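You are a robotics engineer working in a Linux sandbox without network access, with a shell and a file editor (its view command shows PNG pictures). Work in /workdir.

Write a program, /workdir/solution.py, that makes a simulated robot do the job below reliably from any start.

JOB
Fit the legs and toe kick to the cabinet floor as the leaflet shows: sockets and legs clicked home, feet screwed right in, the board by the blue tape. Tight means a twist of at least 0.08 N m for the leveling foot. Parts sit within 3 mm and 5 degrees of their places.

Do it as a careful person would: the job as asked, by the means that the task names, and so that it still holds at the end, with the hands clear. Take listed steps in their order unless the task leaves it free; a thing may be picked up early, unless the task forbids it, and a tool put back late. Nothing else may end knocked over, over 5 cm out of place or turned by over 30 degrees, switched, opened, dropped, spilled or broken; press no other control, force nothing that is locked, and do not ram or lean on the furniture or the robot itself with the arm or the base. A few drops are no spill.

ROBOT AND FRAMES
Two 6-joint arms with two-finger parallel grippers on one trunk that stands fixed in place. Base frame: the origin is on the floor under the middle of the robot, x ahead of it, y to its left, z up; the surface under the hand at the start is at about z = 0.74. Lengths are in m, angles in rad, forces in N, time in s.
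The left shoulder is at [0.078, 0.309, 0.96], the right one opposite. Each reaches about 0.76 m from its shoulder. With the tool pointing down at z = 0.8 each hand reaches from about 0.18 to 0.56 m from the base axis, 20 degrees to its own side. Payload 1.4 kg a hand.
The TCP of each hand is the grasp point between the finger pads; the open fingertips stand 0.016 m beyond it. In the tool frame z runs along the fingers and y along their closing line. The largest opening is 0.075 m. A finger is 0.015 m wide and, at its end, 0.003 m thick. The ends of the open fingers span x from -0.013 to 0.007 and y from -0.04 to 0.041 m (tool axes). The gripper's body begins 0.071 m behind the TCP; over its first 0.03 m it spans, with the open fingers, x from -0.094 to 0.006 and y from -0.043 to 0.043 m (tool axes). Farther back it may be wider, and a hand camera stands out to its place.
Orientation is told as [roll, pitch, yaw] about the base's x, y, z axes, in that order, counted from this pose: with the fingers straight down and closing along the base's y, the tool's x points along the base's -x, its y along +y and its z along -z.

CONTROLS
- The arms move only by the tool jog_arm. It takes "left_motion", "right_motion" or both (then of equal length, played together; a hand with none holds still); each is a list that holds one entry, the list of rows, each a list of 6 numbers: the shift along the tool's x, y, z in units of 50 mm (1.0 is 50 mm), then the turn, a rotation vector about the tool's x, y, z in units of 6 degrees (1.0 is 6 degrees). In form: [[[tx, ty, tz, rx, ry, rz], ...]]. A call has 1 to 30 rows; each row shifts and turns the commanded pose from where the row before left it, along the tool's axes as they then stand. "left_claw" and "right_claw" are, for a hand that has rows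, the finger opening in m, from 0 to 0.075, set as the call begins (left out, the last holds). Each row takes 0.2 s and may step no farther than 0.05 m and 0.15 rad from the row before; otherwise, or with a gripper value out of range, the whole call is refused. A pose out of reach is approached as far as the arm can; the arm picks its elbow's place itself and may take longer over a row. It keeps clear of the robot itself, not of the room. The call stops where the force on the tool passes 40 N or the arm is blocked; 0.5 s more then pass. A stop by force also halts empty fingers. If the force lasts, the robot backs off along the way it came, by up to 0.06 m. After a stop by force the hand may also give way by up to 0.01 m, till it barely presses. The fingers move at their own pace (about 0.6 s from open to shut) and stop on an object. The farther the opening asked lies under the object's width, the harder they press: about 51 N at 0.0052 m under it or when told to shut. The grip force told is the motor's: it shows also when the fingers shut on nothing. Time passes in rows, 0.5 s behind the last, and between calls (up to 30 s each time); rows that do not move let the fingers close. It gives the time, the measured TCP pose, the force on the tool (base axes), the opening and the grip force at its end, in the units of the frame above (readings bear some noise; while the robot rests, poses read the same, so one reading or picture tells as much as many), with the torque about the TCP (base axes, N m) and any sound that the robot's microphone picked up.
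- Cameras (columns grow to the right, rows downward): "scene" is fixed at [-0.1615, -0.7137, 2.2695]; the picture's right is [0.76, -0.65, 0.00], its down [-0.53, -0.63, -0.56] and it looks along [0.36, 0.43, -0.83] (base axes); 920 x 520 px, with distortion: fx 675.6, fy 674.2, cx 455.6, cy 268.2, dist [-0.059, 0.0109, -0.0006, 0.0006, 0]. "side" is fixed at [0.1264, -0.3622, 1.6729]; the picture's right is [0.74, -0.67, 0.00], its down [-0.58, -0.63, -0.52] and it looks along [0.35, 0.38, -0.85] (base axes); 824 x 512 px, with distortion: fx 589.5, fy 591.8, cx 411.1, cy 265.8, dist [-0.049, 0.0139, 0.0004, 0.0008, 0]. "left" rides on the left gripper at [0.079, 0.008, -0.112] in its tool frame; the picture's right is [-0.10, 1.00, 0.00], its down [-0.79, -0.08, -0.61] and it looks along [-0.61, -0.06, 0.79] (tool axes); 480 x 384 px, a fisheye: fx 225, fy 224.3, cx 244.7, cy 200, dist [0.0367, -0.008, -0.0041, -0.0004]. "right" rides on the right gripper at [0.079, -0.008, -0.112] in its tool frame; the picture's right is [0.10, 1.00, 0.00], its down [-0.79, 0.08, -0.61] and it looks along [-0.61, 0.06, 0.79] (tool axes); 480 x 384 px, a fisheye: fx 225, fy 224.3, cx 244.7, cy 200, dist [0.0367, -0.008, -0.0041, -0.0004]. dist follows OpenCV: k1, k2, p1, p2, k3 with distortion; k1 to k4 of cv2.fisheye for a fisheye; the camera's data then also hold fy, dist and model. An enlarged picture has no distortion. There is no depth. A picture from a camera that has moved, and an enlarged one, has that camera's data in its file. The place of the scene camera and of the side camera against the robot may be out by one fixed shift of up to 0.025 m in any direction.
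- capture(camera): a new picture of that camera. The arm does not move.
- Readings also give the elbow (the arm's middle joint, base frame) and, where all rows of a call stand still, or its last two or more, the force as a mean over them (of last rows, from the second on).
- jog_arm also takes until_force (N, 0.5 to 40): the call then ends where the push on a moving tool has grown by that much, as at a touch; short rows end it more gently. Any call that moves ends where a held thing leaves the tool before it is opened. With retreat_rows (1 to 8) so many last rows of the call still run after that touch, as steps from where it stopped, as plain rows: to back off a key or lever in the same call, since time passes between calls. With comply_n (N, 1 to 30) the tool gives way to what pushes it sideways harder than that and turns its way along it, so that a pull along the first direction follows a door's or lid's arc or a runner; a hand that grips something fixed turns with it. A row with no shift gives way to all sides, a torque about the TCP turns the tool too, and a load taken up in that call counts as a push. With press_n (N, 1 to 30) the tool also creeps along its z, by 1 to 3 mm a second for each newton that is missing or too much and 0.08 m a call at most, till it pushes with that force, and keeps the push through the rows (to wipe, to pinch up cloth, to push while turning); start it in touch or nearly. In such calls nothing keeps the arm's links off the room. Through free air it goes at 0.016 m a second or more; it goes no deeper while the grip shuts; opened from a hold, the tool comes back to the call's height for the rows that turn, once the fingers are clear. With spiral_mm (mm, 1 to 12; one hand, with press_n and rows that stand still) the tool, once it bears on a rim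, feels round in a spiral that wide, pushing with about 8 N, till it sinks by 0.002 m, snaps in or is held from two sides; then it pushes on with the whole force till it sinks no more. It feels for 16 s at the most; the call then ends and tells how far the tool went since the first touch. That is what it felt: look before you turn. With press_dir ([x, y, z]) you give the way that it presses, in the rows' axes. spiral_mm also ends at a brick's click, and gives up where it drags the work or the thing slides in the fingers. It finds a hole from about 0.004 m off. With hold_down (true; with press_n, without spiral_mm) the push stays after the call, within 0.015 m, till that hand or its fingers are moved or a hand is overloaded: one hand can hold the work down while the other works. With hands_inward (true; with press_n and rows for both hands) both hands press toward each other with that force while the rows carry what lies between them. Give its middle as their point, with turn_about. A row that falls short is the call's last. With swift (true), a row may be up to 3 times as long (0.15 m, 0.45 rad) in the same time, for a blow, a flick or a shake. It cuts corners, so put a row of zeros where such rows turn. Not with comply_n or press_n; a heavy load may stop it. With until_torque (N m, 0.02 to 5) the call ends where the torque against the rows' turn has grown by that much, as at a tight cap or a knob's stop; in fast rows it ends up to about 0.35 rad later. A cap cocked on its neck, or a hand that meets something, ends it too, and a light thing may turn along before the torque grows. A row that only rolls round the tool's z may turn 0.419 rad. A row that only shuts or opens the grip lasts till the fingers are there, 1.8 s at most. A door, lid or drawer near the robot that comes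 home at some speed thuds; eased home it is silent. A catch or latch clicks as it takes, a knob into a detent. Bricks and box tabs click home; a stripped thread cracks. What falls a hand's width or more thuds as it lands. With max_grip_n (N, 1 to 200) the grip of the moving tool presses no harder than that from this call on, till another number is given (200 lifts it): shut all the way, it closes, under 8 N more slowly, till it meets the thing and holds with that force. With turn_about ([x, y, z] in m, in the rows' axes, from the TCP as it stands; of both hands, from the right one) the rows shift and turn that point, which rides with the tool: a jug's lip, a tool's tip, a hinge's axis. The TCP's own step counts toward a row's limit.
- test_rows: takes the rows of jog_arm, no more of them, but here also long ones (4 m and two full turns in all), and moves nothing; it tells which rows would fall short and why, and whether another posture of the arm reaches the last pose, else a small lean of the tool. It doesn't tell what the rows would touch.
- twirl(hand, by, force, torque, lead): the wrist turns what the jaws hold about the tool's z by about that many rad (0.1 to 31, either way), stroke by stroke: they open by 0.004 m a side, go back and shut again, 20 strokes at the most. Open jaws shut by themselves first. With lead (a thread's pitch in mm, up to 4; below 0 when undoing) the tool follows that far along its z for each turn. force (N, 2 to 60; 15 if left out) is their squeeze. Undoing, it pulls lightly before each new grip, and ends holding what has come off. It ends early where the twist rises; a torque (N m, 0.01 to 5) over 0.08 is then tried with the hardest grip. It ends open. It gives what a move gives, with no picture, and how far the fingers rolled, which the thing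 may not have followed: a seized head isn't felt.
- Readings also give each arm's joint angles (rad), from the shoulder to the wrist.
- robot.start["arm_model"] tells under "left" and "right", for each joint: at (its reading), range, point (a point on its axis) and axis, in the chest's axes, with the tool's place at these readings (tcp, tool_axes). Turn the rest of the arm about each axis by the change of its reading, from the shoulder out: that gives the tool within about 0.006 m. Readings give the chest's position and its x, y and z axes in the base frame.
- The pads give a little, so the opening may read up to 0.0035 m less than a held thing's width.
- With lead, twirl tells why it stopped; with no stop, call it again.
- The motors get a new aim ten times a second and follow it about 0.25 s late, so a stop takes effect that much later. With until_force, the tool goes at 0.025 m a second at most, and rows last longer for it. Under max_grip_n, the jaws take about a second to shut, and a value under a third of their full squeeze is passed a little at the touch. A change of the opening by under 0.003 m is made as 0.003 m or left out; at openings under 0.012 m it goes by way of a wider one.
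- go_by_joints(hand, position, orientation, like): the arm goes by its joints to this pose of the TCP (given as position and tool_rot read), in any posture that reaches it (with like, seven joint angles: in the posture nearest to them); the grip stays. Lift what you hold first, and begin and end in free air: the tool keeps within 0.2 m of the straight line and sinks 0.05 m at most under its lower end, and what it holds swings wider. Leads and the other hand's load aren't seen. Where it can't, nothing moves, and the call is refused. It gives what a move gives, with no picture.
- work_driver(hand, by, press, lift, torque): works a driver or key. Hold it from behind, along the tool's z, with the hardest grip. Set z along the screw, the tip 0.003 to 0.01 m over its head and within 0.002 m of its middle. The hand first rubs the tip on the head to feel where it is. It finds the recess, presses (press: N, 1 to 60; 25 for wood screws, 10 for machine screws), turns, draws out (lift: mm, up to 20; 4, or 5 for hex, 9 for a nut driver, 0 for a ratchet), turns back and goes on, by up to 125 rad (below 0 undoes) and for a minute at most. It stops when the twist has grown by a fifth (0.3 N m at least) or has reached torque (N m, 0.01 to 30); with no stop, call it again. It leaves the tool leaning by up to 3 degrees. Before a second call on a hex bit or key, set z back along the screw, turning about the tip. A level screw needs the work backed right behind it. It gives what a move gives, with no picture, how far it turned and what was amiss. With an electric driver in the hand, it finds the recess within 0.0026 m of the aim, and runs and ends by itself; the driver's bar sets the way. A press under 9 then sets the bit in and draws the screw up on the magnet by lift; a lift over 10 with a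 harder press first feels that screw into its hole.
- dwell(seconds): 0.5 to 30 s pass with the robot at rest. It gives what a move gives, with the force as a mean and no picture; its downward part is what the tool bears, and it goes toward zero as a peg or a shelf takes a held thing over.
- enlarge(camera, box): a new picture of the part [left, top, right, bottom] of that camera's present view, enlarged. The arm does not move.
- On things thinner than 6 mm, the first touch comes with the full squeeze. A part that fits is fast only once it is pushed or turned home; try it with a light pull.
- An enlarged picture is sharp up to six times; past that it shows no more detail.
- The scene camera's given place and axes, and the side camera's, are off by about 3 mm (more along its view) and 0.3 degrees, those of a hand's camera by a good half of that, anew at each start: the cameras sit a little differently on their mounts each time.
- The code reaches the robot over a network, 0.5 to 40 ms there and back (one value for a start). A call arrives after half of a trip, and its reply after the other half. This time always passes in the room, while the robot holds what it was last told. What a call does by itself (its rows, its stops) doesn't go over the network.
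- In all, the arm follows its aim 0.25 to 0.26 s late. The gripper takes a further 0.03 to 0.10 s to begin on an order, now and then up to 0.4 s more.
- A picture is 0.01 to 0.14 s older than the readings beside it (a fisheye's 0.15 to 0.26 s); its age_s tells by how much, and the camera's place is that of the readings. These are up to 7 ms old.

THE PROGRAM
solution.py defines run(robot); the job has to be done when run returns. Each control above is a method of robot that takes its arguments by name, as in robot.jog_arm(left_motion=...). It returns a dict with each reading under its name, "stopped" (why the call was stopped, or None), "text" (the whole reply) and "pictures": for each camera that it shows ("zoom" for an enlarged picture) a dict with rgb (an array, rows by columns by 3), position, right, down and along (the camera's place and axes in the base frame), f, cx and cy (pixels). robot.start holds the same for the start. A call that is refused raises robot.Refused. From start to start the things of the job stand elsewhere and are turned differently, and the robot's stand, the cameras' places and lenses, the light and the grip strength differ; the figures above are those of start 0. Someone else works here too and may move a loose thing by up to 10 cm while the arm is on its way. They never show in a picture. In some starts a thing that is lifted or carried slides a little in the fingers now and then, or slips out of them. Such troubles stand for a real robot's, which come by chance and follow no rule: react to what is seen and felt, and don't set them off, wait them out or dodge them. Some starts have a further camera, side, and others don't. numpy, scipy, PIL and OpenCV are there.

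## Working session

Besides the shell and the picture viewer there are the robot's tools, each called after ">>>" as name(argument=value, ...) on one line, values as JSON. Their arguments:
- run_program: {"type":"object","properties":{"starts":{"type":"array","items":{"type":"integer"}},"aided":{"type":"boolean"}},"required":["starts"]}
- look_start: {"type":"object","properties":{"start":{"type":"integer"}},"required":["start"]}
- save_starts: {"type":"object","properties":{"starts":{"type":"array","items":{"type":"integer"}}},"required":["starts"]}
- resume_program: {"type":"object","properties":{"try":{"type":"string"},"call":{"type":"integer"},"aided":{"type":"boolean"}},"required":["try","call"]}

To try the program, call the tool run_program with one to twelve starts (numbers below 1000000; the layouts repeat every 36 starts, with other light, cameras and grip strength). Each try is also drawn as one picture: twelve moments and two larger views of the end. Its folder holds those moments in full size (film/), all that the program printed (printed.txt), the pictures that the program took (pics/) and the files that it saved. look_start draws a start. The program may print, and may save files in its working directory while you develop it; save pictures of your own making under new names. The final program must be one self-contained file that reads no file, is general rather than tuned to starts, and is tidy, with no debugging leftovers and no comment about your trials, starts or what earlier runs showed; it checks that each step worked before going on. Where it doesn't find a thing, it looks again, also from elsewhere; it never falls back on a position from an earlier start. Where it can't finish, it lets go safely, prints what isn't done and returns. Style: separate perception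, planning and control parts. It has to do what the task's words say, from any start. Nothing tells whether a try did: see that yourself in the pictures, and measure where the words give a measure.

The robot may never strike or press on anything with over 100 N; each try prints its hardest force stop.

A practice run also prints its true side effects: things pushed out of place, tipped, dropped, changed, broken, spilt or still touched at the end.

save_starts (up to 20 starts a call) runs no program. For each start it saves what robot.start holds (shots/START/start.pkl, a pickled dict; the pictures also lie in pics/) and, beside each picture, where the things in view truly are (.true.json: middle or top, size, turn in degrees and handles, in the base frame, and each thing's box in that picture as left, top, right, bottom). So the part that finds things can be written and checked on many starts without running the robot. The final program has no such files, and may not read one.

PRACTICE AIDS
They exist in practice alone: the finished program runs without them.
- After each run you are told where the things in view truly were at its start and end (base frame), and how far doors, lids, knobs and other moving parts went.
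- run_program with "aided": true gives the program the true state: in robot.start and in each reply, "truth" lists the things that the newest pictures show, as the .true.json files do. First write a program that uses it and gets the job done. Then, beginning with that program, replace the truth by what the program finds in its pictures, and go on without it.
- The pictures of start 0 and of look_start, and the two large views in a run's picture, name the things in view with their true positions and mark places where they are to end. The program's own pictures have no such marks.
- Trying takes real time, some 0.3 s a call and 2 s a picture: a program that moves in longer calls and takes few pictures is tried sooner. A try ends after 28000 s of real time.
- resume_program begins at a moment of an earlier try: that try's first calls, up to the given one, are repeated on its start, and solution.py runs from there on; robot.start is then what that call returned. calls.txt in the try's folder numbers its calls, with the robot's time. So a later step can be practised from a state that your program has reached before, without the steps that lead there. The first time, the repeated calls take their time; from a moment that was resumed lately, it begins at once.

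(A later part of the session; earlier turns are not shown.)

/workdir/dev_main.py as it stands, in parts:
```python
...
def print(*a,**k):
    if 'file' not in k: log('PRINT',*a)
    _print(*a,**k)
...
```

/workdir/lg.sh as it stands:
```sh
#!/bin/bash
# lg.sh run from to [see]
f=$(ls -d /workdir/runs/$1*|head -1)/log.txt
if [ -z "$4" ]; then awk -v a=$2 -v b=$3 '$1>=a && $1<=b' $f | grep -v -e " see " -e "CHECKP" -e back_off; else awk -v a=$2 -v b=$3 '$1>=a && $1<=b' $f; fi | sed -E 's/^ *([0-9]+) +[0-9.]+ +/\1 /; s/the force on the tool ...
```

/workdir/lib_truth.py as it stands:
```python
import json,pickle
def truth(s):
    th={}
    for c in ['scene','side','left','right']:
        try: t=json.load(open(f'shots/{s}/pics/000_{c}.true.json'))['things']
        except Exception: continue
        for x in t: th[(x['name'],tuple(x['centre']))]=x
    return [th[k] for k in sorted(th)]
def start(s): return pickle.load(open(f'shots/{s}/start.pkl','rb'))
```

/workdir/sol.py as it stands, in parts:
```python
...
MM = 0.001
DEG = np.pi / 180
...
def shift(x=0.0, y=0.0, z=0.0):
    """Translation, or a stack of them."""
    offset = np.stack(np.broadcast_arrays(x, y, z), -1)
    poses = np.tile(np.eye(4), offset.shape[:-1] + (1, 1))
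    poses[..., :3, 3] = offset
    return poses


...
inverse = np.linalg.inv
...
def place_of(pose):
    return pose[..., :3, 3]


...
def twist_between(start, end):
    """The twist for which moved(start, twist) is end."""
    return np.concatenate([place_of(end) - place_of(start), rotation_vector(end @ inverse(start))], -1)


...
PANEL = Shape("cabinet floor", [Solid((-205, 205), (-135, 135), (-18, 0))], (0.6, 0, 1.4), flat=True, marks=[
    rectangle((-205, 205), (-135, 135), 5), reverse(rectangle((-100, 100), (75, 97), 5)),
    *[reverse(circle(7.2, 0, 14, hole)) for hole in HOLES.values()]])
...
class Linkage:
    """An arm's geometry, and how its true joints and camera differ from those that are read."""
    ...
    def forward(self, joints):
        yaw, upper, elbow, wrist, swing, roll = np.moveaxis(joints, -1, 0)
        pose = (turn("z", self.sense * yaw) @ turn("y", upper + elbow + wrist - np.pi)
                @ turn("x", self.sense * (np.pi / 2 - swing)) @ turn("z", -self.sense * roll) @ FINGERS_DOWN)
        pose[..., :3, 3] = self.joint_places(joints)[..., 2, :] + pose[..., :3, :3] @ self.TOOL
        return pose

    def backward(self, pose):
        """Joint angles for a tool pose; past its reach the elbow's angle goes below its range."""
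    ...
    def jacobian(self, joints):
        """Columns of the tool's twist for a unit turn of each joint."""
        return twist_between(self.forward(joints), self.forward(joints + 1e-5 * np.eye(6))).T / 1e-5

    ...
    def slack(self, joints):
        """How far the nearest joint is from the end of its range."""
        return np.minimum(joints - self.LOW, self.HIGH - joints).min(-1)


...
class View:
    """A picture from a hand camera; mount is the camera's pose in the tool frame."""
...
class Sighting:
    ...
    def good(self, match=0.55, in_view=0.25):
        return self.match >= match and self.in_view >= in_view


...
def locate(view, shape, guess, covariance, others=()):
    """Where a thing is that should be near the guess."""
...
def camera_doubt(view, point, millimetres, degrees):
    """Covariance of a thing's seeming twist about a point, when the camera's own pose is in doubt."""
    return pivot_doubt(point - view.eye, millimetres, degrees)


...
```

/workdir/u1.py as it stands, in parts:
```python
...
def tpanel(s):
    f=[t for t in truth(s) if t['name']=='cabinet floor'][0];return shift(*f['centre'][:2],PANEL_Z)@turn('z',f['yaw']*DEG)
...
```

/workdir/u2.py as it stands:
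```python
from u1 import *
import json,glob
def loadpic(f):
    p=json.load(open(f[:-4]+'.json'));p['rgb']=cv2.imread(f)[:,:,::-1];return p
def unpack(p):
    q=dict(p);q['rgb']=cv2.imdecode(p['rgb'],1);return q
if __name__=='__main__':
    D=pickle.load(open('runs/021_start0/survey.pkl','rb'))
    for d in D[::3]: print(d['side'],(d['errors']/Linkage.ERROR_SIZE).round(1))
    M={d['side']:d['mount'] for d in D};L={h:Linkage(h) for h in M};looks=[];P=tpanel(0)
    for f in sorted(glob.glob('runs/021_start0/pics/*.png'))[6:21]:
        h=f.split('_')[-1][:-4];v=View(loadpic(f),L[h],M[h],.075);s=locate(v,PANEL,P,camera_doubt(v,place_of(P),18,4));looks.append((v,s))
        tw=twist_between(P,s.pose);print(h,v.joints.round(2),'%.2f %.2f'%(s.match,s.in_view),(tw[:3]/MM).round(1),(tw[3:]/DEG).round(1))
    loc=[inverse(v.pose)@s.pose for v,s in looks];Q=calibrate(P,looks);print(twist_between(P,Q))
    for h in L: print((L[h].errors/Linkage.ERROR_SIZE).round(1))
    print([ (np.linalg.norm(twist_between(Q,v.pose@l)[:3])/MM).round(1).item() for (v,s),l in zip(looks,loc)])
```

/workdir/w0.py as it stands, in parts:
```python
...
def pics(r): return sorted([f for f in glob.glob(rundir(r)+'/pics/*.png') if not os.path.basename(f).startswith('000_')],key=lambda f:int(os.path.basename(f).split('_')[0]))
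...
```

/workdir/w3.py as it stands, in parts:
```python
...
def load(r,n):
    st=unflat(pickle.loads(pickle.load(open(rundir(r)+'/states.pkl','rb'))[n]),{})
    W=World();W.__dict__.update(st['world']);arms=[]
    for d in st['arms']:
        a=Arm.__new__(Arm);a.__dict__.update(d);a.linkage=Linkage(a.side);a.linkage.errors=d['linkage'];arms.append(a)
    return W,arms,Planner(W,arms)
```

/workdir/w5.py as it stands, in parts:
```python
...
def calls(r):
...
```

```bash
cd /workdir && ./lg.sh 031_start27 505 800 | grep -v "miss\|swing" | cut -c1-125 | head -100
```

```text
506 gauge > [-0.3 0.2 28.5][-0.1 -0.5 -0.0] rl0.0 T:l(-2 1 72 t1 y-25) s(-0 1 9 t0 y-23)
507 go > 11.5/0N d 4.8 off[2.1 2.7 0.0][0.6 -0.5 -0.1] F[-3. -5. 11.] T[-0.29 0.26 0.02]
508 go > 4.8/5N wig d 12.4 off[-3.9 -4.5 -0.1][-1.1 1.0 -0.0] F[0. 1. -0.] T[ 0.17 -0.09 -0.01]
509 go > 12.4/5N d 18.0 off[-4.8 -4.3 -0.1][-1.2 1.0 0.1] F[1. 1. 2.] T[ 0.08 -0.07 0.01]
510 go > 12.5/0N d 18.2 off[-3.2 -3.9 -0.1][-0.8 0.9 -0.0] F[-1. -1. -1.] T[0. 0.03 0.02]
511 !force 
511 go > 29.5/0N d 25.3 off[-4.1 -4.0 -0.1][-0.8 0.9 -0.0] F[-1. -1. 2.] T[-0.06 0.06 -0.02]
512 go > 25.3/5N d 25.7 off[-4.5 -3.3 -0.0][-0.8 0.8 0.1] F[-4. -5. 10.] T[-0.11 0.14 -0.02]
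513 ! | snap [[-5.5, -7.7, 20.0]]
513 go > 25.7/10N d 26.3 off[-6.1 -2.6 -0.0][-0.8 1.0 0.2] F[-4. -7. 20.] T[-0.01 0.15 0.03]
513 let_go right 0.0520
517 take right foot@[584.1 -388.7 758.6]/0 c0.6 lean20 al20 final
521 close_in > [-0.3 -0.6 0.2][0.1 0.3 -0.2]
522 grip > w 49.4
524 seat 0.0 True [-0.3 0.1 -0.1][0.1 -0.2 -0.0] T[0.5 2.1 -2.5] t0/1
524 insert right right tape-side 1.2000
528 gauge > [-8.1 10.4 38.6][-2.5 -1.4 0.0] rl3.2 T:c(2 14 24 t5 y-1) l(3 4 50 t5 y-147) s(1 2 14 t5 y67) f(-7 -4 119 t1 y176
531 gauge > [2.7 -2.5 34.2][-0.3 -0.2 0.0] rl2.9 T:c(2 14 24 t5 y-1) l(3 4 50 t5 y-147) s(1 2 14 t5 y67) f(8 7 114 t3 y175)
534 gauge > [2.1 -2.0 26.3][-0.3 0.1 0.0] rl2.7 T:c(2 14 24 t5 y-1) l(3 4 50 t5 y-147) s(1 2 14 t5 y67) f(8 7 106 t3 y175)
537 gauge > [1.1 -2.5 28.0][-0.4 0.2 0.0] rl2.7 T:c(2 14 24 t5 y-1) l(3 4 50 t5 y-147) s(1 2 14 t5 y67) f(7 5 107 t3 y175)
540 gauge > [-0.1 -1.2 28.3][-0.2 0.0 0.0] rl2.7 T:c(2 14 24 t5 y0) l(3 4 50 t5 y-147) s(1 2 14 t5 y67) f(5 4 108 t3 y175)
541 go > 12.3/0N d 10.6 off[0.6 0.1 -0.0][0.1 -0.3 0.1] F[2. 0. 1.] T[0.01 0.05 0.03]
542 !force 
542 go > 20.3/0N d 13.9 off[-0.1 1.3 0.1][0.4 -0.3 0.1] F[4. 0. 3.] T[ 0.01 0.06 -0.01]
543 go > 13.9/5N d 13.6 off[0.6 1.7 0.0][0.3 0.1 0.1] F[-1. -1. 4.] T[-0.04 -0.03 0. ]
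544 go > 13.6/5N d 13.6 off[0.6 1.7 0.0][0.3 0.1 0.1] F[1. 0. 5.] T[ 0. -0.01 0. ]
545 go > 13.6/5N d 13.6 off[0.6 1.7 0.0][0.3 0.1 0.1] F[1. -0. 6.] T[-0.01 0.02 -0.02]
546 go > 13.6/7N d 13.2 off[0.5 1.4 0.0][0.4 -0.2 0.1] F[4. 1. 9.] T[-0.02 0.03 0. ]
547 go > 13.2/7N d 13.2 off[0.5 1.4 0.0][0.4 -0.2 0.1] F[3. 0. 8.] T[-0.02 0.01 0.01]
550 go > 14.2/7N wig d 13.4 off[2.2 0.0 -0.1][0.2 -0.2 0.0] F[3. 0. 8.] T[-0.04 0.01 0.02]
551 go > 13.4/7N d 13.4 off[2.1 0.0 -0.1][0.2 -0.2 0.0] F[3. 0. 8.] T[-0.02 -0.01 0.01]
552 go > 13.4/5N d 13.5 off[1.7 0.5 -0.0][0.2 -0.2 0.0] F[3. 1. 5.] T[-0.04 -0.05 -0.02]
553 go > 13.5/10N d 13.4 off[1.5 0.6 -0.0][0.2 -0.3 0.1] F[-1. -1. 9.] T[-0.02 -0.07 -0.03]
554 go > 13.4/10N d 13.4 off[1.6 0.6 -0.0][0.2 -0.3 0.1] F[-2. -1. 9.] T[ 0.02 -0.08 0.03]
557 go > 12.9/7N wig d 13.4 off[0.7 0.4 -0.0][-0.1 0.1 0.0] F[-1. -1. 3.] T[-0.03 -0.09 0.01]
558 go > 13.4/7N d 13.6 off[0.7 0.2 -0.0][-0.1 0.1 -0.0] F[1. -0. 6.] T[-0.04 -0.04 0. ]
559 go > 13.6/5N d 13.8 off[0.6 0.3 -0.0][-0.1 0.0 0.1] F[-2. -1. 2.] T[-0.02 -0.03 -0.01]
560 go > 13.8/10N d 13.6 off[0.4 0.6 0.0][-0.1 -0.1 0.1] F[-0. -1. 9.] T[-0.01 -0.05 -0.05]
561 go > 13.6/13N d 13.1 off[0.5 0.6 0.0][-0.1 -0.1 0.1] F[-1. -1. 12.] T[-0.03 -0.04 0. ]
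562 go > 13.1/13N d 13.1 off[0.5 0.6 0.0][-0.1 -0.1 0.1] F[-2. -1. 11.] T[-0.02 -0.07 0. ]
562 let_go right 0.0705
568 PRINT Setback: the foot did not go right home.
572 check_panel
575 check_panel > [461.9 13.6 758.3]-88.6
575 take right foot@[548.6 -139.9 853.2]/3 c1.5 lean25 al28 final
580 close_in > [0.1 0.2 1.4][0.0 -0.2 -0.1]
581 grip > w 49.7
583 seat 0.0 True [-0.1 0.1 -0.7][-0.1 0.0 0.0] T[1.5 1.8 -2.9] t4/3
583 insert right right tape-side 1.2000
587 gauge > [-3.4 -0.2 39.2][-1.3 -1.2 0.0] rl1.8 T:c(1 14 24 t4 y0) l(0 4 50 t4 y-147) s(-1 2 13 t4 y67) f(0 2 118 t1 y-170)
590 gauge > [2.8 1.9 33.9][-0.0 -0.1 -0.0] rl1.5 T:c(1 14 24 t4 y0) l(0 4 50 t4 y-147) s(-1 2 13 t4 y67) f(-1 8 113 t2 y-169)
593 gauge > [0.1 -0.9 25.4][-0.2 -0.2 0.0] rl1.9 T:c(1 14 24 t3 y0) l(0 4 50 t3 y-147) s(-1 2 13 t3 y67) f(1 6 104 t2 y-170)
596 gauge > [-0.8 -1.4 27.1][-0.1 0.1 0.0] rl1.8 T:c(1 14 24 t3 y0) l(0 4 50 t3 y-147) s(-1 2 13 t3 y67) f(2 5 106 t2 y-169)
599 gauge > [2.1 -0.7 32.2][0.1 -0.3 -0.0] rl1.7 T:c(1 14 24 t3 y0) l(0 4 50 t3 y-147) s(-1 2 13 t3 y67) f(2 8 111 t2 y-169)
602 gauge > [1.6 -0.9 28.0][0.1 -0.4 -0.0] rl1.8 T:c(1 14 24 t3 y0) l(0 4 50 t3 y-147) s(-1 2 13 t3 y67) f(2 7 107 t2 y-169)
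603 go > 12.1/0N d 11.4 off[-1.2 0.0 0.0][0.0 0.0 0.1] F[-0. 0. 1.] T[ 0. 0.06 -0.04]
604 !force 
604 go > 20.1/0N d 13.3 off[-0.7 1.3 0.0][0.3 -0.2 0.2] F[-1. -0. 1.] T[-0.03 0.01 -0.01]
605 go > 13.3/5N d 12.8 off[-0.4 0.4 0.0][0.3 -0.2 0.1] F[1. 0. 7.] T[-0.03 0.05 0. ]
606 go > 12.8/5N d 12.8 off[-0.5 0.4 0.0][0.3 -0.2 0.1] F[2. 1. 7.] T[-0.02 0.04 -0.01]
607 go > 12.8/5N d 12.8 off[-0.5 0.4 0.0][0.3 -0.2 0.1] F[2. 1. 6.] T[ 0. 0.03 -0.02]
608 go > 12.8/7N d 12.6 off[-0.4 0.9 0.0][0.2 -0.0 0.2] F[-2. -1. 7.] T[ 0.04 -0.06 0.02]
609 go > 12.6/7N d 12.6 off[-0.4 0.9 0.0][0.2 -0.0 0.2] F[-2. -0. 6.] T[ 0.04 -0.03 0. ]
612 go > 13.4/7N wig d 13.3 off[1.2 0.6 -0.0][0.5 -0.5 0.3] F[2. 1. 10.] T[-0.01 0.04 0.01]
613 go > 13.3/7N d 13.3 off[1.1 0.6 -0.0][0.5 -0.5 0.3] F[2. 1. 9.] T[-0.04 0.04 0.02]
614 go > 13.3/5N d 13.1 off[0.8 1.6 -0.0][0.4 -0.4 0.4] F[-2. -1. 4.] T[ 0.05 -0.07 0.01]
615 go > 13.1/10N d 12.9 off[1.0 2.0 -0.0][0.3 -0.1 0.4] F[-2. -1. 9.] T[ 0.01 -0.09 0.01]
616 go > 12.9/10N d 13.0 off[1.0 2.1 -0.0][0.3 -0.1 0.4] F[-2. -0. 9.] T[ 0.04 -0.09 0.02]
619 go > 13.5/7N wig d 13.2 off[-0.1 0.1 0.0][0.2 0.1 0.3] F[-1. 0. 6.] T[-0.02 -0.1 -0.01]
620 go > 13.2/7N d 13.2 off[-0.1 0.2 0.0][0.2 0.1 0.3] F[-1. -0. 7.] T[ 0.01 -0.08 0. ]
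621 go > 13.2/5N d 13.4 off[0.2 -0.4 -0.0][0.2 -0.1 0.2] F[1. 1. 7.] T[ 0. 0.06 -0.01]
622 go > 13.4/10N d 12.9 off[0.1 -0.7 -0.0][0.3 -0.0 0.2] F[1. 0. 12.] T[-0.04 0.05 -0.03]
623 go > 12.9/13N d 13.2 off[-0.8 0.1 0.0][0.2 -0.0 0.3] F[2. -0. 16.] T[-0.03 0.05 0.01]
624 go > 13.2/13N d 13.7 off[-0.4 0.2 0.0][0.2 -0.2 0.3] F[1. -0. 17.] T[ 0. 0.03 -0.03]
624 let_go right 0.0705
630 PRINT Setback: the foot did not go right home.
635 check_panel
638 check_panel > [461.5 13.5 758.2]-88.6
638 take right foot@[549.7 -141.2 852.7]/3 c3.3 lean34 al36 final
643 close_in > [0.2 -0.5 -0.2][-0.2 0.1 -0.0]
644 grip > w 49.7
646 seat 0.0 True [-0.2 0.6 -0.4][-0.1 -0.7 0.0] T[1.3 0.8 -2.2] t3/3
646 insert right right tape-side 1.2000
650 gauge > [-3.9 0.5 37.9][-0.7 -0.4 0.0] rl1.3 T:c(2 14 23 t4 y0) l(1 4 49 t4 y-147) s(0 2 12 t4 y67) f(1 2 117 t1 y-169)
653 gauge > [1.8 1.1 34.3][-0.4 -1.0 -0.0] rl1.7 T:c(2 14 23 t4 y0) l(1 4 49 t4 y-147) s(0 2 12 t4 y67) f(1 7 114 t1 y-169)
656 gauge > [-0.0 -1.2 28.1][-0.3 0.1 0.0] rl1.7 T:c(2 14 23 t4 y0) l(1 4 49 t4 y-147) s(0 2 12 t4 y67) f(2 6 107 t2 y-169)
659 gauge > [1.9 -0.9 29.4][-0.4 0.4 0.0] rl1.6 T:c(2 14 23 t4 y0) l(1 4 49 t4 y-147) s(0 2 12 t4 y67) f(3 7 109 t2 y-169)
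662 gauge > [0.4 -1.2 27.2][-0.4 0.2 0.0] rl1.7 T:c(2 14 23 t4 y0) l(1 4 49 t4 y-147) s(0 2 12 t4 y67) f(3 6 107 t2 y-169)
663 go > 11.2/0N d 10.0 off[0.2 0.1 -0.0][0.0 -0.1 -0.0] F[-0. -0. 1.] T[-0.02 0.04 0.01]
664 !force 
664 go > 19.2/0N d 13.6 off[2.5 2.1 -0.0][0.5 -0.7 0.0] F[-1. -1. 1.] T[-0.04 -0.05 0. ]
665 go > 13.6/5N d 13.2 off[1.9 3.5 0.0][0.5 -0.8 0.2] F[2. 1. 6.] T[ 0.01 0. -0.02]
666 go > 13.2/5N d 13.2 off[1.9 3.5 0.0][0.5 -0.8 0.2] F[2. 1. 6.] T[ 0.01 -0.01 0. ]
667 go > 13.2/5N d 13.2 off[1.9 3.5 0.0][0.5 -0.8 0.2] F[2. 0. 6.] T[ 0.02 -0.03 0. ]
668 go > 13.2/7N d 12.9 off[2.1 3.4 0.0][0.5 -0.6 0.2] F[1. -0. 7.] T[ 0.05 -0.11 -0.01]
669 go > 12.9/7N d 12.9 off[2.1 3.4 0.0][0.5 -0.6 0.2] F[2. 0. 7.] T[ 0.01 -0.12 -0.01]
672 go > 13.9/7N wig d 13.6 off[1.2 0.5 -0.0][-0.3 -0.4 -0.0] F[-1. -1. 9.] T[-0.05 -0.05 -0.02]
673 go > 13.6/7N d 13.6 off[1.2 0.5 -0.0][-0.3 -0.4 -0.0] F[-1. -1. 9.] T[-0.05 -0.04 -0.02]
674 go > 13.6/5N d 13.8 off[1.2 0.2 -0.0][-0.3 -0.3 -0.0] F[-3. -1. 5.] T[-0.03 -0.13 -0.01]
675 go > 13.8/10N d 13.7 off[0.7 1.3 0.0][-0.3 -0.6 0.0] F[-1. -1. 13.] T[-0.02 -0.05 0.04]
```

```bash
cd /workdir && ./lg.sh 031_start27 0 505 | awk '/insert .* right tape-side/{p=1} /take /{if(p)print; p=0} p' | grep -v "seat 0" | cut -c1-125 | head -90; grep -n "pop\|thud\|crack" runs/031*/log.txt | cut -c1-100
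```

```text
93 insert left right tape-side 0.5000
97 gauge > [-6.4 -0.5 31.3][1.8 1.1 -0.0] rl0.0 T:s(2 -4 39 t2 y71)
100 gauge > [0.5 1.2 17.9][0.2 0.3 -0.0] rl0.0 T:s(-1 2 25 t0 y71)
103 gauge > [0.7 0.8 16.9][0.2 0.3 -0.0] rl0.0 T:s(0 3 25 t0 y71)
106 gauge > [1.1 1.0 16.2][0.2 0.4 -0.0] rl0.0 T:s(0 3 24 t0 y71)
109 gauge > [-0.2 1.6 17.4][0.2 0.4 -0.0] rl0.0 T:s(-1 2 25 t0 y71)
112 gauge > [1.1 0.3 20.4][0.1 0.2 -0.0] rl0.0 T:s(0 3 28 t0 y71)
113 go > 15.4/0N d 10.0 off[-0.6 0.1 -0.0][0.2 0.2 -0.0] F[-8. 8. 11.] T[ 0.14 0.14 -0.01]
114 go > 10.0/5N wig d 13.3 off[-0.7 1.6 -0.0][0.4 0.2 0.0] F[-1. 2. 8.] T[0.03 0. 0.04]
115 go > 13.3/5N d 13.8 off[-1.1 1.3 -0.0][0.4 0.2 0.0] F[-1. 1. 9.] T[ 0.06 0.07 -0.02]
116 go > 16.4/0N d 15.5 off[-1.0 1.4 -0.0][0.7 0.4 0.1] F[-3. 3. 7.] T[ 0.14 0.19 -0.02]
117 !force 
117 go > 21.4/0N d 14.4 off[-1.0 1.6 -0.0][0.7 0.4 0.1] F[-1. 0. 1.] T[0.05 0.02 0.02]
118 go > 14.4/5N d 15.9 off[0.1 2.7 -0.0][1.0 0.9 0.3] F[-7. 6. 13.] T[0.15 0.13 0.01]
119 ! | snap [[-7.7, 5.8, 18.7]]
119 go > 15.9/10N d 19.2 off[-0.9 1.8 -0.0][0.9 1.0 0.2] F[-7. 7. 18.] T[-0.12 -0.16 -0.04]
119 let_go left 0.0620
123 take left socket@[456.6 288.4 760.6]/0 c0.5 lean10 al10 final
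249 insert right right tape-side 0.5000
253 gauge > [-2.2 -0.9 37.9][-0.2 0.3 -3.2] rl0.0 T:c(2 9 58 t1 y-1) s(0 -1 9 t0 y70)
256 gauge > [0.9 -1.6 35.5][-0.1 -0.7 -0.5] rl0.0 T:c(2 12 56 t1 y2) s(0 -1 9 t0 y70)
259 gauge > [1.9 -0.4 29.0][0.0 -0.2 -0.1] rl0.0 T:c(1 12 49 t1 y2) s(0 -1 9 t0 y70)
262 gauge > [-0.8 -1.0 27.2][-0.0 0.1 -0.0] rl0.0 T:c(2 10 47 t1 y2) s(0 -1 9 t0 y70)
265 gauge > [1.6 -0.2 32.4][0.1 -0.2 0.0] rl0.0 T:c(1 12 53 t1 y2) s(0 -1 9 t0 y70)
268 gauge > [-2.2 -0.7 26.3][-0.1 0.4 0.1] rl0.0 T:c(1 9 46 t1 y2) s(0 -1 9 t0 y70)
271 gauge > [2.6 0.8 34.1][0.1 -0.2 0.1] rl0.0 T:c(-1 13 54 t1 y2) s(0 -1 9 t0 y70)
274 gauge > [-1.6 -0.3 25.1][-0.1 0.2 0.0] rl0.0 T:c(1 9 45 t1 y2) s(0 -1 9 t0 y70)
277 gauge > [1.1 0.8 32.5][0.0 -0.1 0.1] rl0.0 T:c(-0 12 53 t1 y2) s(0 -1 9 t0 y70)
278 go > 15.6/0N d 16.9 off[-1.6 -1.0 0.0][-0.1 0.4 0.0] F[1. -0. 1.] T[-0.03 0. -0.01]
279 !force 
279 go > 33.6/0N d 32.2 off[-1.2 -1.0 0.0][-0.2 0.2 -0.0] F[3. 1. 5.] T[ 0.02 -0.02 0. ]
280 go > 32.2/5N d 31.5 off[-1.3 0.7 0.0][-0.2 -0.1 0.3] F[-2. -2. 5.] T[ 0.05 -0.02 0. ]
281 go > 31.5/5N d 31.4 off[-1.3 0.6 0.0][-0.2 -0.1 0.3] F[4. -0. 7.] T[0.04 0. 0.02]
281 let_go right 0.0710
287 take right clip@[457.5 -360.7 754.0]/1 c7.9 lean1 al0 stage[375.1 -30.6 758.0]
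340 insert left right tape-side 0.5000
345 gauge > [0.5 7.0 44.6][-0.1 -1.2 0.0] rl0.0 T:c(-0 10 20 t1 y3) l(-2 2 87 t3 y-136) s(0 -2 9 t1 y70)
348 gauge > [0.3 0.8 29.5][0.5 0.3 0.0] rl0.1 T:c(-0 10 20 t1 y3) l(3 2 72 t4 y-136) s(0 -2 9 t1 y70)
351 gauge > [0.6 0.5 29.3][0.5 0.3 0.0] rl0.2 T:c(-0 10 20 t1 y3) l(3 2 72 t4 y-136) s(0 -2 9 t1 y70)
354 gauge > [-0.4 -1.2 30.8][0.4 0.3 -0.0] rl0.1 T:c(-0 10 20 t1 y3) l(5 1 73 t4 y-136) s(0 -2 9 t1 y70)
357 gauge > [-1.8 -0.1 29.5][0.4 0.4 -0.0] rl0.1 T:c(-0 10 20 t1 y3) l(3 0 72 t4 y-136) s(0 -2 9 t1 y70)
360 gauge > [-0.7 -0.8 29.5][0.4 0.4 -0.0] rl0.1 T:c(-0 10 20 t1 y3) l(4 1 72 t4 y-136) s(0 -2 9 t1 y70)
361 go > 12.5/0N d 3.6 off[3.6 -5.1 0.1][-1.0 -1.1 -0.2] F[-5. 4. 6.] T[0.15 0.18 0.01]
362 go > 3.6/5N wig d 22.3 off[-9.8 8.8 -0.1][2.4 2.6 0.1] F[-0. -0. 1.] T[-0.03 0. -0.05]
363 go > 22.3/5N d 25.9 off[-4.8 2.6 -0.1][1.0 1.2 -0.1] F[-6. 6. 12.] T[0.24 0.19 0.03]
364 go > 13.5/0N d 22.3 off[-4.2 2.7 -0.0][0.8 1.1 -0.1] F[2. -2. -2.] T[0.04 0.11 0.02]
365 !force 
365 go > 30.5/0N d 25.3 off[-3.9 2.9 -0.0][0.8 1.1 0.0] F[-1. 2. 2.] T[0.13 0.09 0.01]
366 go > 25.3/5N d 27.1 off[-2.1 -1.4 -0.0][-0.1 0.4 -0.0] F[-7. 7. 13.] T[0.22 0.12 0.02]
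367 go > 27.1/10N d 28.2 off[-1.5 -1.6 -0.0][-0.3 -0.0 0.1] F[-9. 9. 19.] T[0.19 0.04 0.02]
368 go > 28.2/15N d 28.0 off[0.5 -2.7 0.0][-0.6 -0.2 -0.1] F[-8. 7. 22.] T[ 0.03 -0.15 0.06]
369 go > 28.0/20N d 33.4 off[-2.1 -1.3 -0.0][-0.3 0.1 -0.2] F[-4. 3. 23.] T[-0.1 -0.21 0.04]
370 ! 7 (left hand): the arm was blocked; the commanded pose is no | None 
370 go > 33.4/25N d 13.0 off[11.6 -13.1 0.2][-3.7 -3.6 -0.0] F[-8. 7. 32.] T[-0.06 -0.17 0.04]
373 ! | snap [[-6.6, 8.0, 22.8]]
374 go > 28.2/12N wig d 31.4 off[-1.2 0.4 -0.0][0.1 -0.2 -0.1] F[-6. 7. 22.] T[ 0.11 0.04 -0.03]
375 go > 31.4/12N d 33.4 off[-1.7 0.5 -0.0][0.1 -0.1 -0.1] F[-7. 7. 24.] T[0.14 0.1 0. ]
376 go > 33.4/5N d 30.3 off[2.0 -2.6 0.0][-0.5 -0.8 0.0] F[-9. 10. 19.] T[0.2 0.14 0.02]
377 go > 30.3/10N d 29.5 off[1.3 -2.2 0.0][-0.5 -0.7 -0.0] F[-3. 4. 19.] T[ 0.02 -0.03 0.03]
378 go > 29.5/15N d 30.1 off[0.2 -1.5 0.0][-0.4 -0.8 0.1] F[1. 0. 20.] T[-0.21 -0.28 -0.03]
379 ! 6 (left hand): the arm was blocked; the commanded pose is no | None 
379 go > 30.1/20N d 14.6 off[11.1 -8.2 0.1][-2.9 -3.9 0.4] F[-4. 3. 4.] T[-0.25 -0.3 0. ]
379 let_go left 0.0520
383 take left leg@[343.0 385.5 756.3]/90 c4.8 lean35 al55 final
runs/031_start23/log.txt:274: 375  560.9       !  | thud [[-0.6, 0.1, 0.0]]
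```

```bash
cd /workdir && python w0.py 031_start25 "[940,942]" 2 560
```

```text
(no output)
```

View /workdir/v/a.png

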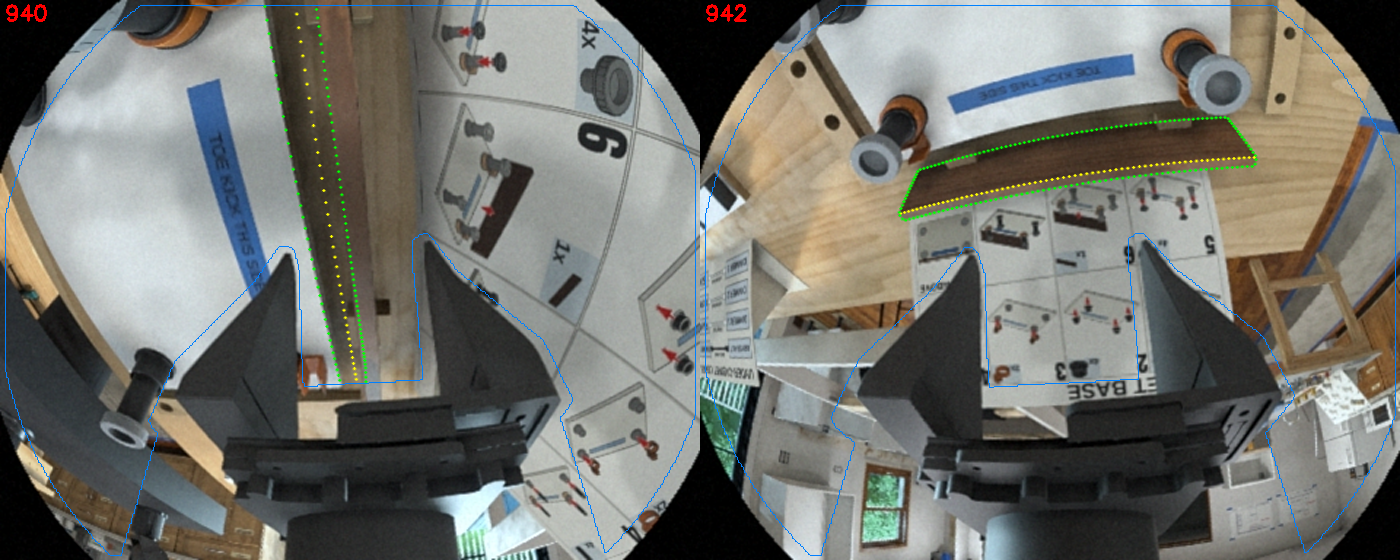

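```bash
cd /workdir && cat > x14.py <<'E'
import pickle,numpy as np,sys,glob
from sol import *
np.set_printoptions(precision=2,suppress=True,linewidth=200)
R=[]
for f in sorted(glob.glob('/workdir/runs/029*/calls.pkl')+glob.glob('/workdir/runs/031*/calls.pkl')):
  for n,side,aim,k,r,who in pickle.load(open(f,'rb')):
    L=Linkage(side);rows=np.array(k[side+'_motion'][0]);e=aim.copy();st=r['stopped']
    if st and 'blocked' not in st: continue
    if st: rows=rows[:int(st.split('row ')[1].split()[0])]
    for row in rows:
        s=shift(*row[:3]*.05);s[:3,:3]=Rotation.from_rotvec(row[3:]*6*DEG).as_matrix();e=e@s
    q=np.delete(np.array(r[side+'_joint angles']),2);P=L.forward(q);t=twist_between(P,e)
    F=np.r_[r[side+'_force'],r[side+'_wrist_torque']]
    est=L.forward(q-L.MOTOR_GIVE*(L.jacobian(q).T@F));d=twist_between(est,e)
    R.append((f.split('/')[-2],n,who,np.linalg.norm(t[:3])/MM,np.linalg.norm(t[3:])/DEG,np.linalg.norm(d[:3])/MM,np.linalg.norm(d[3:])/DEG,bool(st),np.linalg.norm(F[:3]),L.slack(L.backward(e))))
print('blocked',[(x[0],x[1],x[2],round(x[3]),round(x[4])) for x in R if x[7]])
ok=[x for x in R if not x[7]]
print('largest leads',[(x[0][2:],x[1],round(x[3]),round(x[4]),round(x[8])) for x in sorted(ok,key=lambda x:-x[3]) if x[2]=='bear' and x[5]<15][:14])
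for lo,hi in((0,5),(5,10),(10,20),(20,40),(40,200)):
    d=np.array([x[5] for x in ok if lo<=x[3]<hi]);print(lo,hi,len(d),np.percentile(d,[50,90,99,100]))
print([(x[0][2:],x[1],x[2],round(x[3]),round(x[5]),round(x[9],2)) for x in ok if x[5]>12 and not(x[0]=='031_start5' and x[1]>500)][:50])
E
python x14.py
```

```text
blocked [('031_start21', 275, 'travel', 4, 2), ('031_start21', 276, 'glide', 4, 1), ('031_start21', 277, 'glide', 7, 1), ('031_start21', 324, 'travel', 6, 2), ('031_start21', 325, 'glide', 3, 0), ('031_start21', 326, 'glide', 3, 0), ('031_start27', 370, 'bear', 159, 32), ('031_start27', 379, 'bear', 132, 27)]
largest leads [('9_start5', 513, 129, 28, 32), ('9_start5', 511, 106, 23, 32), ('1_start27', 369, 106, 21, 24), ('9_start23', 438, 103, 22, 23), ('9_start5', 420, 95, 20, 20), ('9_start4', 351, 94, 20, 20), ('1_start23', 358, 90, 19, 20), ('1_start5', 444, 88, 19, 23), ('1_start25', 552, 87, 19, 33), ('9_start5', 470, 86, 19, 16), ('1_start27', 368, 84, 16, 22), ('9_start23', 436, 83, 18, 18), ('9_start3', 545, 81, 17, 17), ('1_start27', 424, 80, 17, 21)]
0 5 5082 [ 7.63 18.46 27.06 36.34]
5 10 1074 [10.3  24.11 32.79 37.5 ]
10 20 384 [10.3  18.6  27.63 41.76]
20 40 190 [ 7.54 27.85 43.76 53.99]
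40 200 161 [ 18.02  65.3  161.47 165.14]
[('9_start0', 14, 'travel', 2, 16, np.float64(0.19)), ('9_start0', 27, 'travel', 2, 18, np.float64(0.42)), ('9_start0', 31, 'travel', 3, 14, np.float64(0.21)), ('9_start0', 35, 'travel', 1, 21, np.float64(0.15)), ('9_start0', 37, 'travel', 2, 17, np.float64(0.7)), ('9_start0', 40, 'travel', 2, 18, np.float64(0.47)), ('9_start0', 98, 'bear', 5, 14, np.float64(0.43)), ('9_start0', 100, 'bear', 13, 15, np.float64(0.44)), ('9_start0', 101, 'bear', 25, 13, np.float64(0.44)), ('9_start0', 105, 'glide', 2, 23, np.float64(0.45)), ('9_start0', 108, 'glide', 4, 16, np.float64(0.41)), ('9_start0', 116, 'travel', 2, 16, np.float64(0.51)), ('9_start0', 130, 'bear', 5, 19, np.float64(0.59)), ('9_start0', 133, 'bear', 11, 16, np.float64(0.59)), ('9_start0', 136, 'glide', 2, 26, np.float64(0.59)), ('9_start0', 144, 'glide', 4, 25, np.float64(0.47)), ('9_start0', 168, 'glide', 2, 25, np.float64(0.69)), ('9_start0', 171, 'travel', 3, 21, np.float64(0.53)), ('9_start0', 173, 'steer', 1, 13, np.float64(0.6)), ('9_start0', 219, 'grip', 5, 15, np.float64(1.06)), ('9_start0', 236, 'bear', 14, 20, np.float64(0.58)), ('9_start0', 237, 'bear', 14, 16, np.float64(0.58)), ('9_start0', 240, 'let_go', 6, 24, np.float64(0.57)), ('9_start0', 256, 'steer', 6, 14, np.float64(0.41)), ('9_start0', 257, 'steer', 4, 21, np.float64(0.42)), ('9_start0', 260, 'glide', 4, 24, np.float64(0.42)), ('9_start0', 261, 'let_go', 2, 14, np.float64(0.42)), ('9_start0', 265, 'travel', 2, 14, np.float64(0.82)), ('9_start0', 302, 'bear', 6, 15, np.float64(0.65)), ('9_start0', 303, 'glide', 2, 21, np.float64(0.66)), ('9_start0', 306, 'glide', 2, 14, np.float64(0.54)), ('9_start0', 309, 'travel', 3, 26, np.float64(0.41)), ('9_start0', 318, 'travel', 3, 18, np.float64(1.27)), ('9_start0',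 325, 'travel', 4, 13, np.float64(1.13)), ('9_start0', 330, 'steer', 3, 19, np.float64(0.76)), ('9_start0', 339, 'steer', 6, 27, np.float64(0.56)), ('9_start0', 383, 'bear', 7, 12, np.float64(1.15)), ('9_start0', 399, 'bear', 7, 16, np.float64(1.16)), ('9_start0', 401, 'bear', 22, 12, np.float64(1.16)), ('9_start0', 431, 'grip', 5, 15, np.float64(1.29)), ('9_start0', 442, 'steer', 5, 18, np.float64(0.85)), ('9_start0', 446, 'bear', 6, 15, np.float64(0.87)), ('9_start0', 449, 'bear', 7, 12, np.float64(0.91)), ('9_start0', 455, 'glide', 6, 15, np.float64(0.92)), ('9_start0', 456, 'glide', 6, 19, np.float64(0.92)), ('9_start0', 465, 'grip', 9, 14, np.float64(0.43)), ('9_start0', 548, 'travel', 1, 18, np.float64(0.42)), ('9_start0', 551, 'travel', 2, 13, np.float64(0.39)), ('9_start0', 555, 'steer', 4, 15, np.float64(0.43)), ('9_start0', 597, 'travel', 3, 13, np.float64(0.68))]
```

```bash
cd /workdir && cat u1.py | head -30; sed -n '/^def calibrate/,/^def [a-z_]*(.*$/p' src/b_see.py | head -40; ls runs/030_start25 runs/030_start25/pics | head -30
```

```text
from sol import *
import pickle,time
from lib_truth import *
np.set_printoptions(precision=4,suppress=True,linewidth=200)
def tool_pose(r,h):
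    T=np.eye(4);T[:3,:3]=Rotation.from_euler('xyz',r[h+'_tool_rot']).as_matrix();T=T@FINGERS_DOWN;T[:3,3]=r[h+'_position'];return T
def cam_pose(p):
    T=np.eye(4);T[:3,:3]=Rotation.from_matrix(np.c_[p['right'],p['down'],p['along']]).as_matrix();T[:3,3]=p['position'];return T
def mkview(p,r,h,L=None):
    L=L or Linkage(h);T=tool_pose(r,h);return View(p,L,inverse(T)@cam_pose(p),r[h+"_width"])
def draw(v,items,k=1):
    im=cv2.resize(v.rgb[:,:,::-1].astype(np.uint8),None,fx=k,fy=k,interpolation=cv2.INTER_CUBIC)
    cs,_=cv2.findContours(cv2.resize((v.open>0).astype(np.uint8),None,fx=k,fy=k,interpolation=cv2.INTER_NEAREST),cv2.RETR_LIST,cv2.CHAIN_APPROX_NONE);cv2.drawContours(im,cs,-1,(255,128,0),1)
    for sh,T,oth in items:
        o=Outline(v,sh,T,oth)
        for u,b in zip(o.pixels,o.border): cv2.circle(im,tuple((((u+.5)*k-.5)*16).astype(int).tolist()),14,(0,255,0) if b else (0,255,255),-1,cv2.LINE_AA,4)
    return im
def sheet(ims,n,name):
    h=max(i.shape[0] for i in ims);w=max(i.shape[1] for i in ims)
    ims=[cv2.copyMakeBorder(i,0,h-i.shape[0],0,w-i.shape[1],0) for i in ims];ims+=[ims[0]*0]*(-len(ims)%n)
    cv2.imwrite('/workdir/v/'+name+'.png',np.vstack([np.hstack(ims[i:i+n]) for i in range(0,len(ims),n)]))
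def tpanel(s):
    f=[t for t in truth(s) if t['name']=='cabinet floor'][0];return shift(*f['centre'][:2],PANEL_Z)@turn('z',f['yaw']*DEG)
if __name__=='__main__':
    L=pickle.load(open('runs/007_start4/log.pkl','rb'));ims=[]
    for h,pc,Rc,r,p in L:
        v=mkview(p,r,h);g=tpanel(4);t=time.time()
        s=locate(v,PANEL,g,camera_doubt(v,place_of(g),15,3.5));tw=twist_between(g,s.pose)
        print(h,'%.2f %.2f'%(s.match,s.in_view),(tw[:3]/MM).round(1),(tw[3:]/DEG).round(1),(np.sqrt(np.diag(s.covariance))/np.r_[[MM]*3,[DEG]*3]).round(2),'%.2fs'%(time.time()-t),(v.joints-np.array(r[h+'_joint angles'])[[0,1,3,4,5,6]]).round(3).__abs__().max())
        ims.append(draw(v,[(PANEL,s.pose,())]))
def calibrate(panel_pose, looks):
    """Fit the arms' errors and the panel's pose to (view, sighting of the panel) pairs; returns that pose."""
    linkages = list(dict.fromkeys(view.linkage for view, _ in looks))
    seen = []
    for view, sighting in looks:
        lever = carried(place_of(sighting.pose) - place_of(view.linkage.true_pose(view.joints)))
        play = lever @ view.linkage.jacobian(view.joints) * 0.15 * DEG
        weight = inverse(np.linalg.cholesky(sighting.covariance + play @ play.T + doubt(0.5, 0.05)))
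        seen.append((view, inverse(view.pose) @ sighting.pose, weight))

    def panel_at(values):
        return shift(values[0], values[1], 0) @ level(panel_pose, PANEL_Z) @ turn("z", values[2])

    def misses(values):
        for linkage, errors in zip(linkages, values[3:].reshape(len(linkages), -1)):
            linkage.errors = errors * Linkage.ERROR_SIZE
        return np.concatenate([values[3:]] + [
            weight @ twist_between(panel_at(values), view.linkage.camera_pose(view.joints, view.mount) @ local)
            for view, local, weight in seen])

    start = np.concatenate([np.zeros(3)] + [linkage.errors / Linkage.ERROR_SIZE for linkage in linkages])
    best = least_squares(misses, start, loss="soft_l1", f_scale=2.0, x_scale="jac", max_nfev=25).x
    misses(best)
    for (view, sighting), (_, local, _) in zip(looks, seen):
        view.update_pose()
        sighting.pose = view.pose @ local
    return panel_at(best)


def find_rack(panel, sockets):
runs/030_start25:
calls.pkl
calls.txt
film
film.png
log.txt
pics
printed.txt
rec.pkl
solution.py
states.pkl
views.pkl

runs/030_start25/pics:
000_left.json
000_left.png
000_right.json
000_right.png
000_scene.json
000_scene.png
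000_side.json
000_side.png
001_left.json
001_left.png
002_right.json
002_right.png
006_left.json
006_left.png
008_left.json
008_left.png
```

```bash
cd /workdir && cat > x15.py <<'E'
from w0 import *
import sys
out={}
for d in sorted(glob.glob('runs/030*')+glob.glob('runs/031*')+['runs/029_start3','runs/029_start4']):
    r=d[5:];s=int(r.split('start')[1])
    if s in out: continue
    st=pickle.load(open(d+'/states.pkl','rb'));st=pickle.loads(st[min(st)]);st=dict(st[1])
    arms=[dict(a[1]) for a in st['arms']];W=dict(st['world'][1]);Pb=W['panel'][3]['pose'];P=tpanel(s%36)
    A={a['side']:a for a in arms};rows=[]
    for f in pics(r)[2:22]:
        h=f.split('_')[-1][:-4]
        if h not in A: continue
        L=Linkage(h);L.errors=A[h]['linkage'];v=View(loadpic(f),L,A[h]['mount'],.075)
        x=locate(v,PANEL,Pb,camera_doubt(v,place_of(Pb),4,1))
        if x.good(.7,.3): rows.append(dict(side=h,joints=v.joints,mount=v.mount,local=inverse(v.pose)@x.pose,cov=x.covariance,believed=x.pose,errors=L.errors))
    out[s]=dict(P=P,Pb=Pb,rows=rows);print(s,len(rows),end='; ',flush=True)
pickle.dump(out,open('cal.pkl','wb'))
E
OMP_NUM_THREADS=1 python x15.py; cat > x16.py <<'E'
from u1 import *
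np.set_printoptions(precision=1,suppress=True,linewidth=200)
D=pickle.load(open('cal.pkl','rb'))
for s in (21,25):
    print(s,twist_between(D[s]['P'],D[s]['Pb'])[[0,1,5]]/[MM,MM,DEG])
    for x in D[s]['rows']:
        L=Linkage(x['side']);read=L.forward(x['joints']);true=D[s]['P']@inverse(x['local'])@inverse(x['mount']);t=twist_between(read,true)
        print(x['side'][0],np.array2string(x['joints'],precision=2),t[:3]/MM,t[3:]/DEG,'dq',(L.backward(true)-x['joints'])/DEG)
E
python x16.py
```

```text
3 20; 4 20; 25 20; 37 4; 38 19; 42 20; 44 20; 46 20; 47 19; 51 20; 53 5; 57 19; 63 20; 64 20; 0 20; 21 19; 23 19; 27 20; 5 20; 21 [ 16.9 -11.7  -2.5]
l [ 0.39 -0.1   1.72  1.23  1.57  0.09] [ -5.  -11.8  11.8] [-1.8 -6.2 -1. ] dq [ 3.4 -5.3  2.8 -3.8  1.6  2. ]
l [0.35 0.04 1.68 1.14 1.56 0.09] [ -4.7 -10.6  11.4] [-1.4 -6.3 -1. ] dq [ 2.8 -5.8  4.1 -4.7  1.5  1.3]
l [0.17 0.35 1.56 1.09 1.54 1.21] [-4.4 -5.9 10.4] [-0.6 -6.4 -1.2] dq [ 1.2 -6.5  6.8 -6.7  0.6 -0.1]
l [ 0.36  0.37  1.52  1.1   1.59 -0.97] [-3.6 -8.9 10.2] [-1.8 -6.2 -0.8] dq [ 1.7 -6.2  6.7 -6.8  0.8  0.8]
l [ 0.22 -0.04  2.36  0.25  1.57  0.12] [-7.5 -6.2 18.1] [-0.3 -6.4 -0.9] dq [ 2.3 -7.7  5.  -3.6  1.8  0.4]
l [ 0.57  0.68  1.21  1.25  1.88 -0.68] [ -7.3 -15.2   4.4] [-2.9 -5.1 -0.8] dq [ 2.4 -5.4  7.3 -7.2  0.5  1.7]
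l [-0.03  0.66  1.25  1.24  1.26  0.93] [-5.7  0.4  4.1] [ 0.6 -6.8 -1.1] dq [ 0.1 -7.4 10.3 -9.3  0.4 -1.1]
l [0.18 0.82 1.   1.31 1.56 0.12] [-3.9 -4.9  4.2] [-0.6 -6.3 -0.9] dq [  1.   -8.5  13.  -10.8   0.5   0. ]
l [-0.04  0.36  1.64  0.92  1.57  0.12] [-3.8 -0.5  9.6] [ 0.9 -6.4 -0.9] dq [ 0.4 -6.9  7.5 -6.9  0.5 -0.7]
r [0.62 0.33 1.31 1.12 1.56 0.08] [-1.2 -5.3 -3.8] [ 1.5  2.1 -2.1] dq [-1.5 -0.3  1.2 -0.1 -2.   1.5]
r [ 0.69  0.51  1.26  1.1   1.62 -1.04] [-2.3 -5.6 -4. ] [ 1.   1.7 -2.7] dq [-1.  -0.1  0.6  0.2 -1.3  2.2]
r [0.52 0.46 1.37 1.05 1.56 1.15] [-2.2 -5.3 -2.3] [ 1.3  1.6 -2.5] dq [-1.1 -0.8  1.9 -0.4 -1.5  1.8]
r [0.56 0.03 2.26 0.17 1.59 0.05] [-0.8 -6.6 -2.9] [ 2.   2.2 -1.5] dq [-2.2 -0.   0.4  0.5 -2.6  1.3]
r [0.32 0.76 1.05 1.2  1.28 0.87] [-0.7 -5.2  0.9] [ 0.9  1.9 -2.8] dq [-1.1 -0.4  1.   0.3 -1.2  1.9]
r [ 0.88  0.82  0.95  1.25  1.9  -0.79] [-2.3 -6.7 -6.4] [ 0.8  1.1 -2.8] dq [-0.8 -0.5  2.  -0.7 -1.1  2.3]
r [0.53 0.87 0.89 1.24 1.59 0.04] [-1.  -6.3 -2. ] [ 1.   1.3 -3. ] dq [-1.2 -0.5  1.4 -0.2 -1.2  2. ]
r [0.33 0.21 1.81 0.78 1.59 0.04] [-0.2 -3.3 -2.7] [ 2.   1.3 -2.4] dq [-1.6  0.4  0.1  0.1 -1.9  1.6]
l [0.35 0.84 0.56 1.36 1.56 0.11] [ -4.4 -10.2  22.5] [-2.  -7.7 -1.1] dq [  1.6 -12.3  18.2 -13.8   1.    0.1]
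l [-0.26  0.47  1.21  1.41  1.57  0.12] [-3.5  4.9  5.2] [ 2.1 -6.3 -0.9] dq [-0.6 -7.4  8.8 -8.1  0.2 -1.6]
25 [-17.7   3.1   0.4]
l [ 0.39 -0.11  1.73  1.23  1.57  0.08] [-0.2  5.9 -6. ] [2.5 4.2 2.5] dq [-0.7  3.7 -2.3  3.5  1.2  1.6]
l [ 0.13 -0.42  1.91  1.33  1.55  0.08] [-1.9  0.5 -6.8] [1.1 4.7 2.6] dq [ 0.5  3.5 -0.9  2.2  1.3  2.8]
l [-0.24 -0.42  2.25  0.97  1.49  1.05] [-0.3 -5.  -9.8] [-0.8  5.   2.6] dq [ 2.1  4.  -1.3  2.1  1.7  4.4]
l [ 0.13 -0.41  2.24  0.97  1.6  -0.95] [-3.2  0.2 -8.2] [0.8 4.7 2.8] dq [ 0.5  4.5 -1.7  2.1  1.1  3.1]
l [ 0.14 -0.72  2.59  0.7   1.81  0.5 ] [  1.    1.  -12.4] [0.4 4.3 2.5] dq [ 0.2  6.1 -0.9 -0.2  1.2  2.5]
l [ 0.33  0.25  1.8   1.12  1.79 -0.4 ] [1.6 4.  1. ] [2.4 3.5 2.4] dq [-0.5  4.3 -4.6  4.8  1.1  2. ]
l [-0.44  0.25  1.8   1.13  1.32  0.49] [  1.9 -10.1  -1.2] [-1.4  5.2  2.2] dq [ 1.8  3.4 -3.2  4.   0.6  4.1]
l [-0.2   0.25  1.86  0.96  1.55  0.06] [-1.5 -7.  -0.9] [-0.3  4.8  2.5] dq [ 1.1  3.8 -4.   5.   0.7  3.6]
l [-0.53 -0.24  2.23  0.73  1.55  0.04] [ -0.5 -13.9  -9.5] [-2.8  4.2  2.7] dq [ 2.8  3.4 -1.4  3.   1.6  5.3]
r [1.04 0.25 1.41 1.1  1.56 0.08] [ 6.9 -9.2 -5.3] [-3.8 -0.3  0.4] dq [-0.7  1.9 -1.8  2.9  1.7 -1.8]
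r [ 1.04  0.46  1.35  1.02  1.56 -1.01] [ 7.  -8.7 -4.4] [-3.8 -0.3  0.3] dq [-0.6  2.2 -2.5  3.5  1.8 -1.5]
r [0.88 0.44 1.39 1.   1.5  1.19] [ 4.2 -8.3 -8. ] [-4.   0.2  0.6] dq [-0.3  2.4 -2.8  3.7  2.1 -1.5]
r [ 0.92 -0.01  2.3   0.11  1.52  0.09] [ 9.3 -8.4 -9.7] [-3.7  0.4 -0.3] dq [-1.3  2.6 -2.   2.6  0.8 -2. ]
r [0.68 0.75 1.06 1.16 1.22 0.91] [ 2.6 -5.9 -6.2] [-3.7  0.9  0.8] dq [-0.   3.6 -5.7  5.5  2.2 -1.2]
r [ 1.24  0.77  1.04  1.16  1.84 -0.74] [ 8.8 -8.8 -3. ] [-3.9 -1.1  0.6] dq [-0.6  2.  -2.1  3.   2.2 -1.5]
r [0.91 0.78 1.05 1.13 1.53 0.08] [ 5.9 -8.5 -3.9] [-3.9  0.   0.6] dq [-0.3  3.2 -4.8  4.7  2.2 -1.3]
r [0.74 0.07 1.96 0.72 1.53 0.08] [ 5.2 -7.4 -5. ] [-3.6  0.7  0.4] dq [-0.5  2.5 -2.2  2.7  1.7 -1.6]
l [0.17 0.13 1.49 1.1  1.55 0.04] [-1.4  1.6 -8.1] [1.1 4.8 2.6] dq [ 0.1  4.1 -3.9  4.7  1.2  2.4]
l [ 0.1  -0.67  1.91  0.96  1.53  0.03] [  2.3  -0.2 -18.5] [-0.5  5.1  2.4] dq [0.7 2.9 0.5 1.6 1.8 2.8]
l [-0.85  0.01  1.75  1.12  1.55  0.03] [  2.6 -20.2  -5.8] [-3.9  3.6  2.6] dq [ 2.9  2.  -0.9  4.2  1.1  5.5]
```

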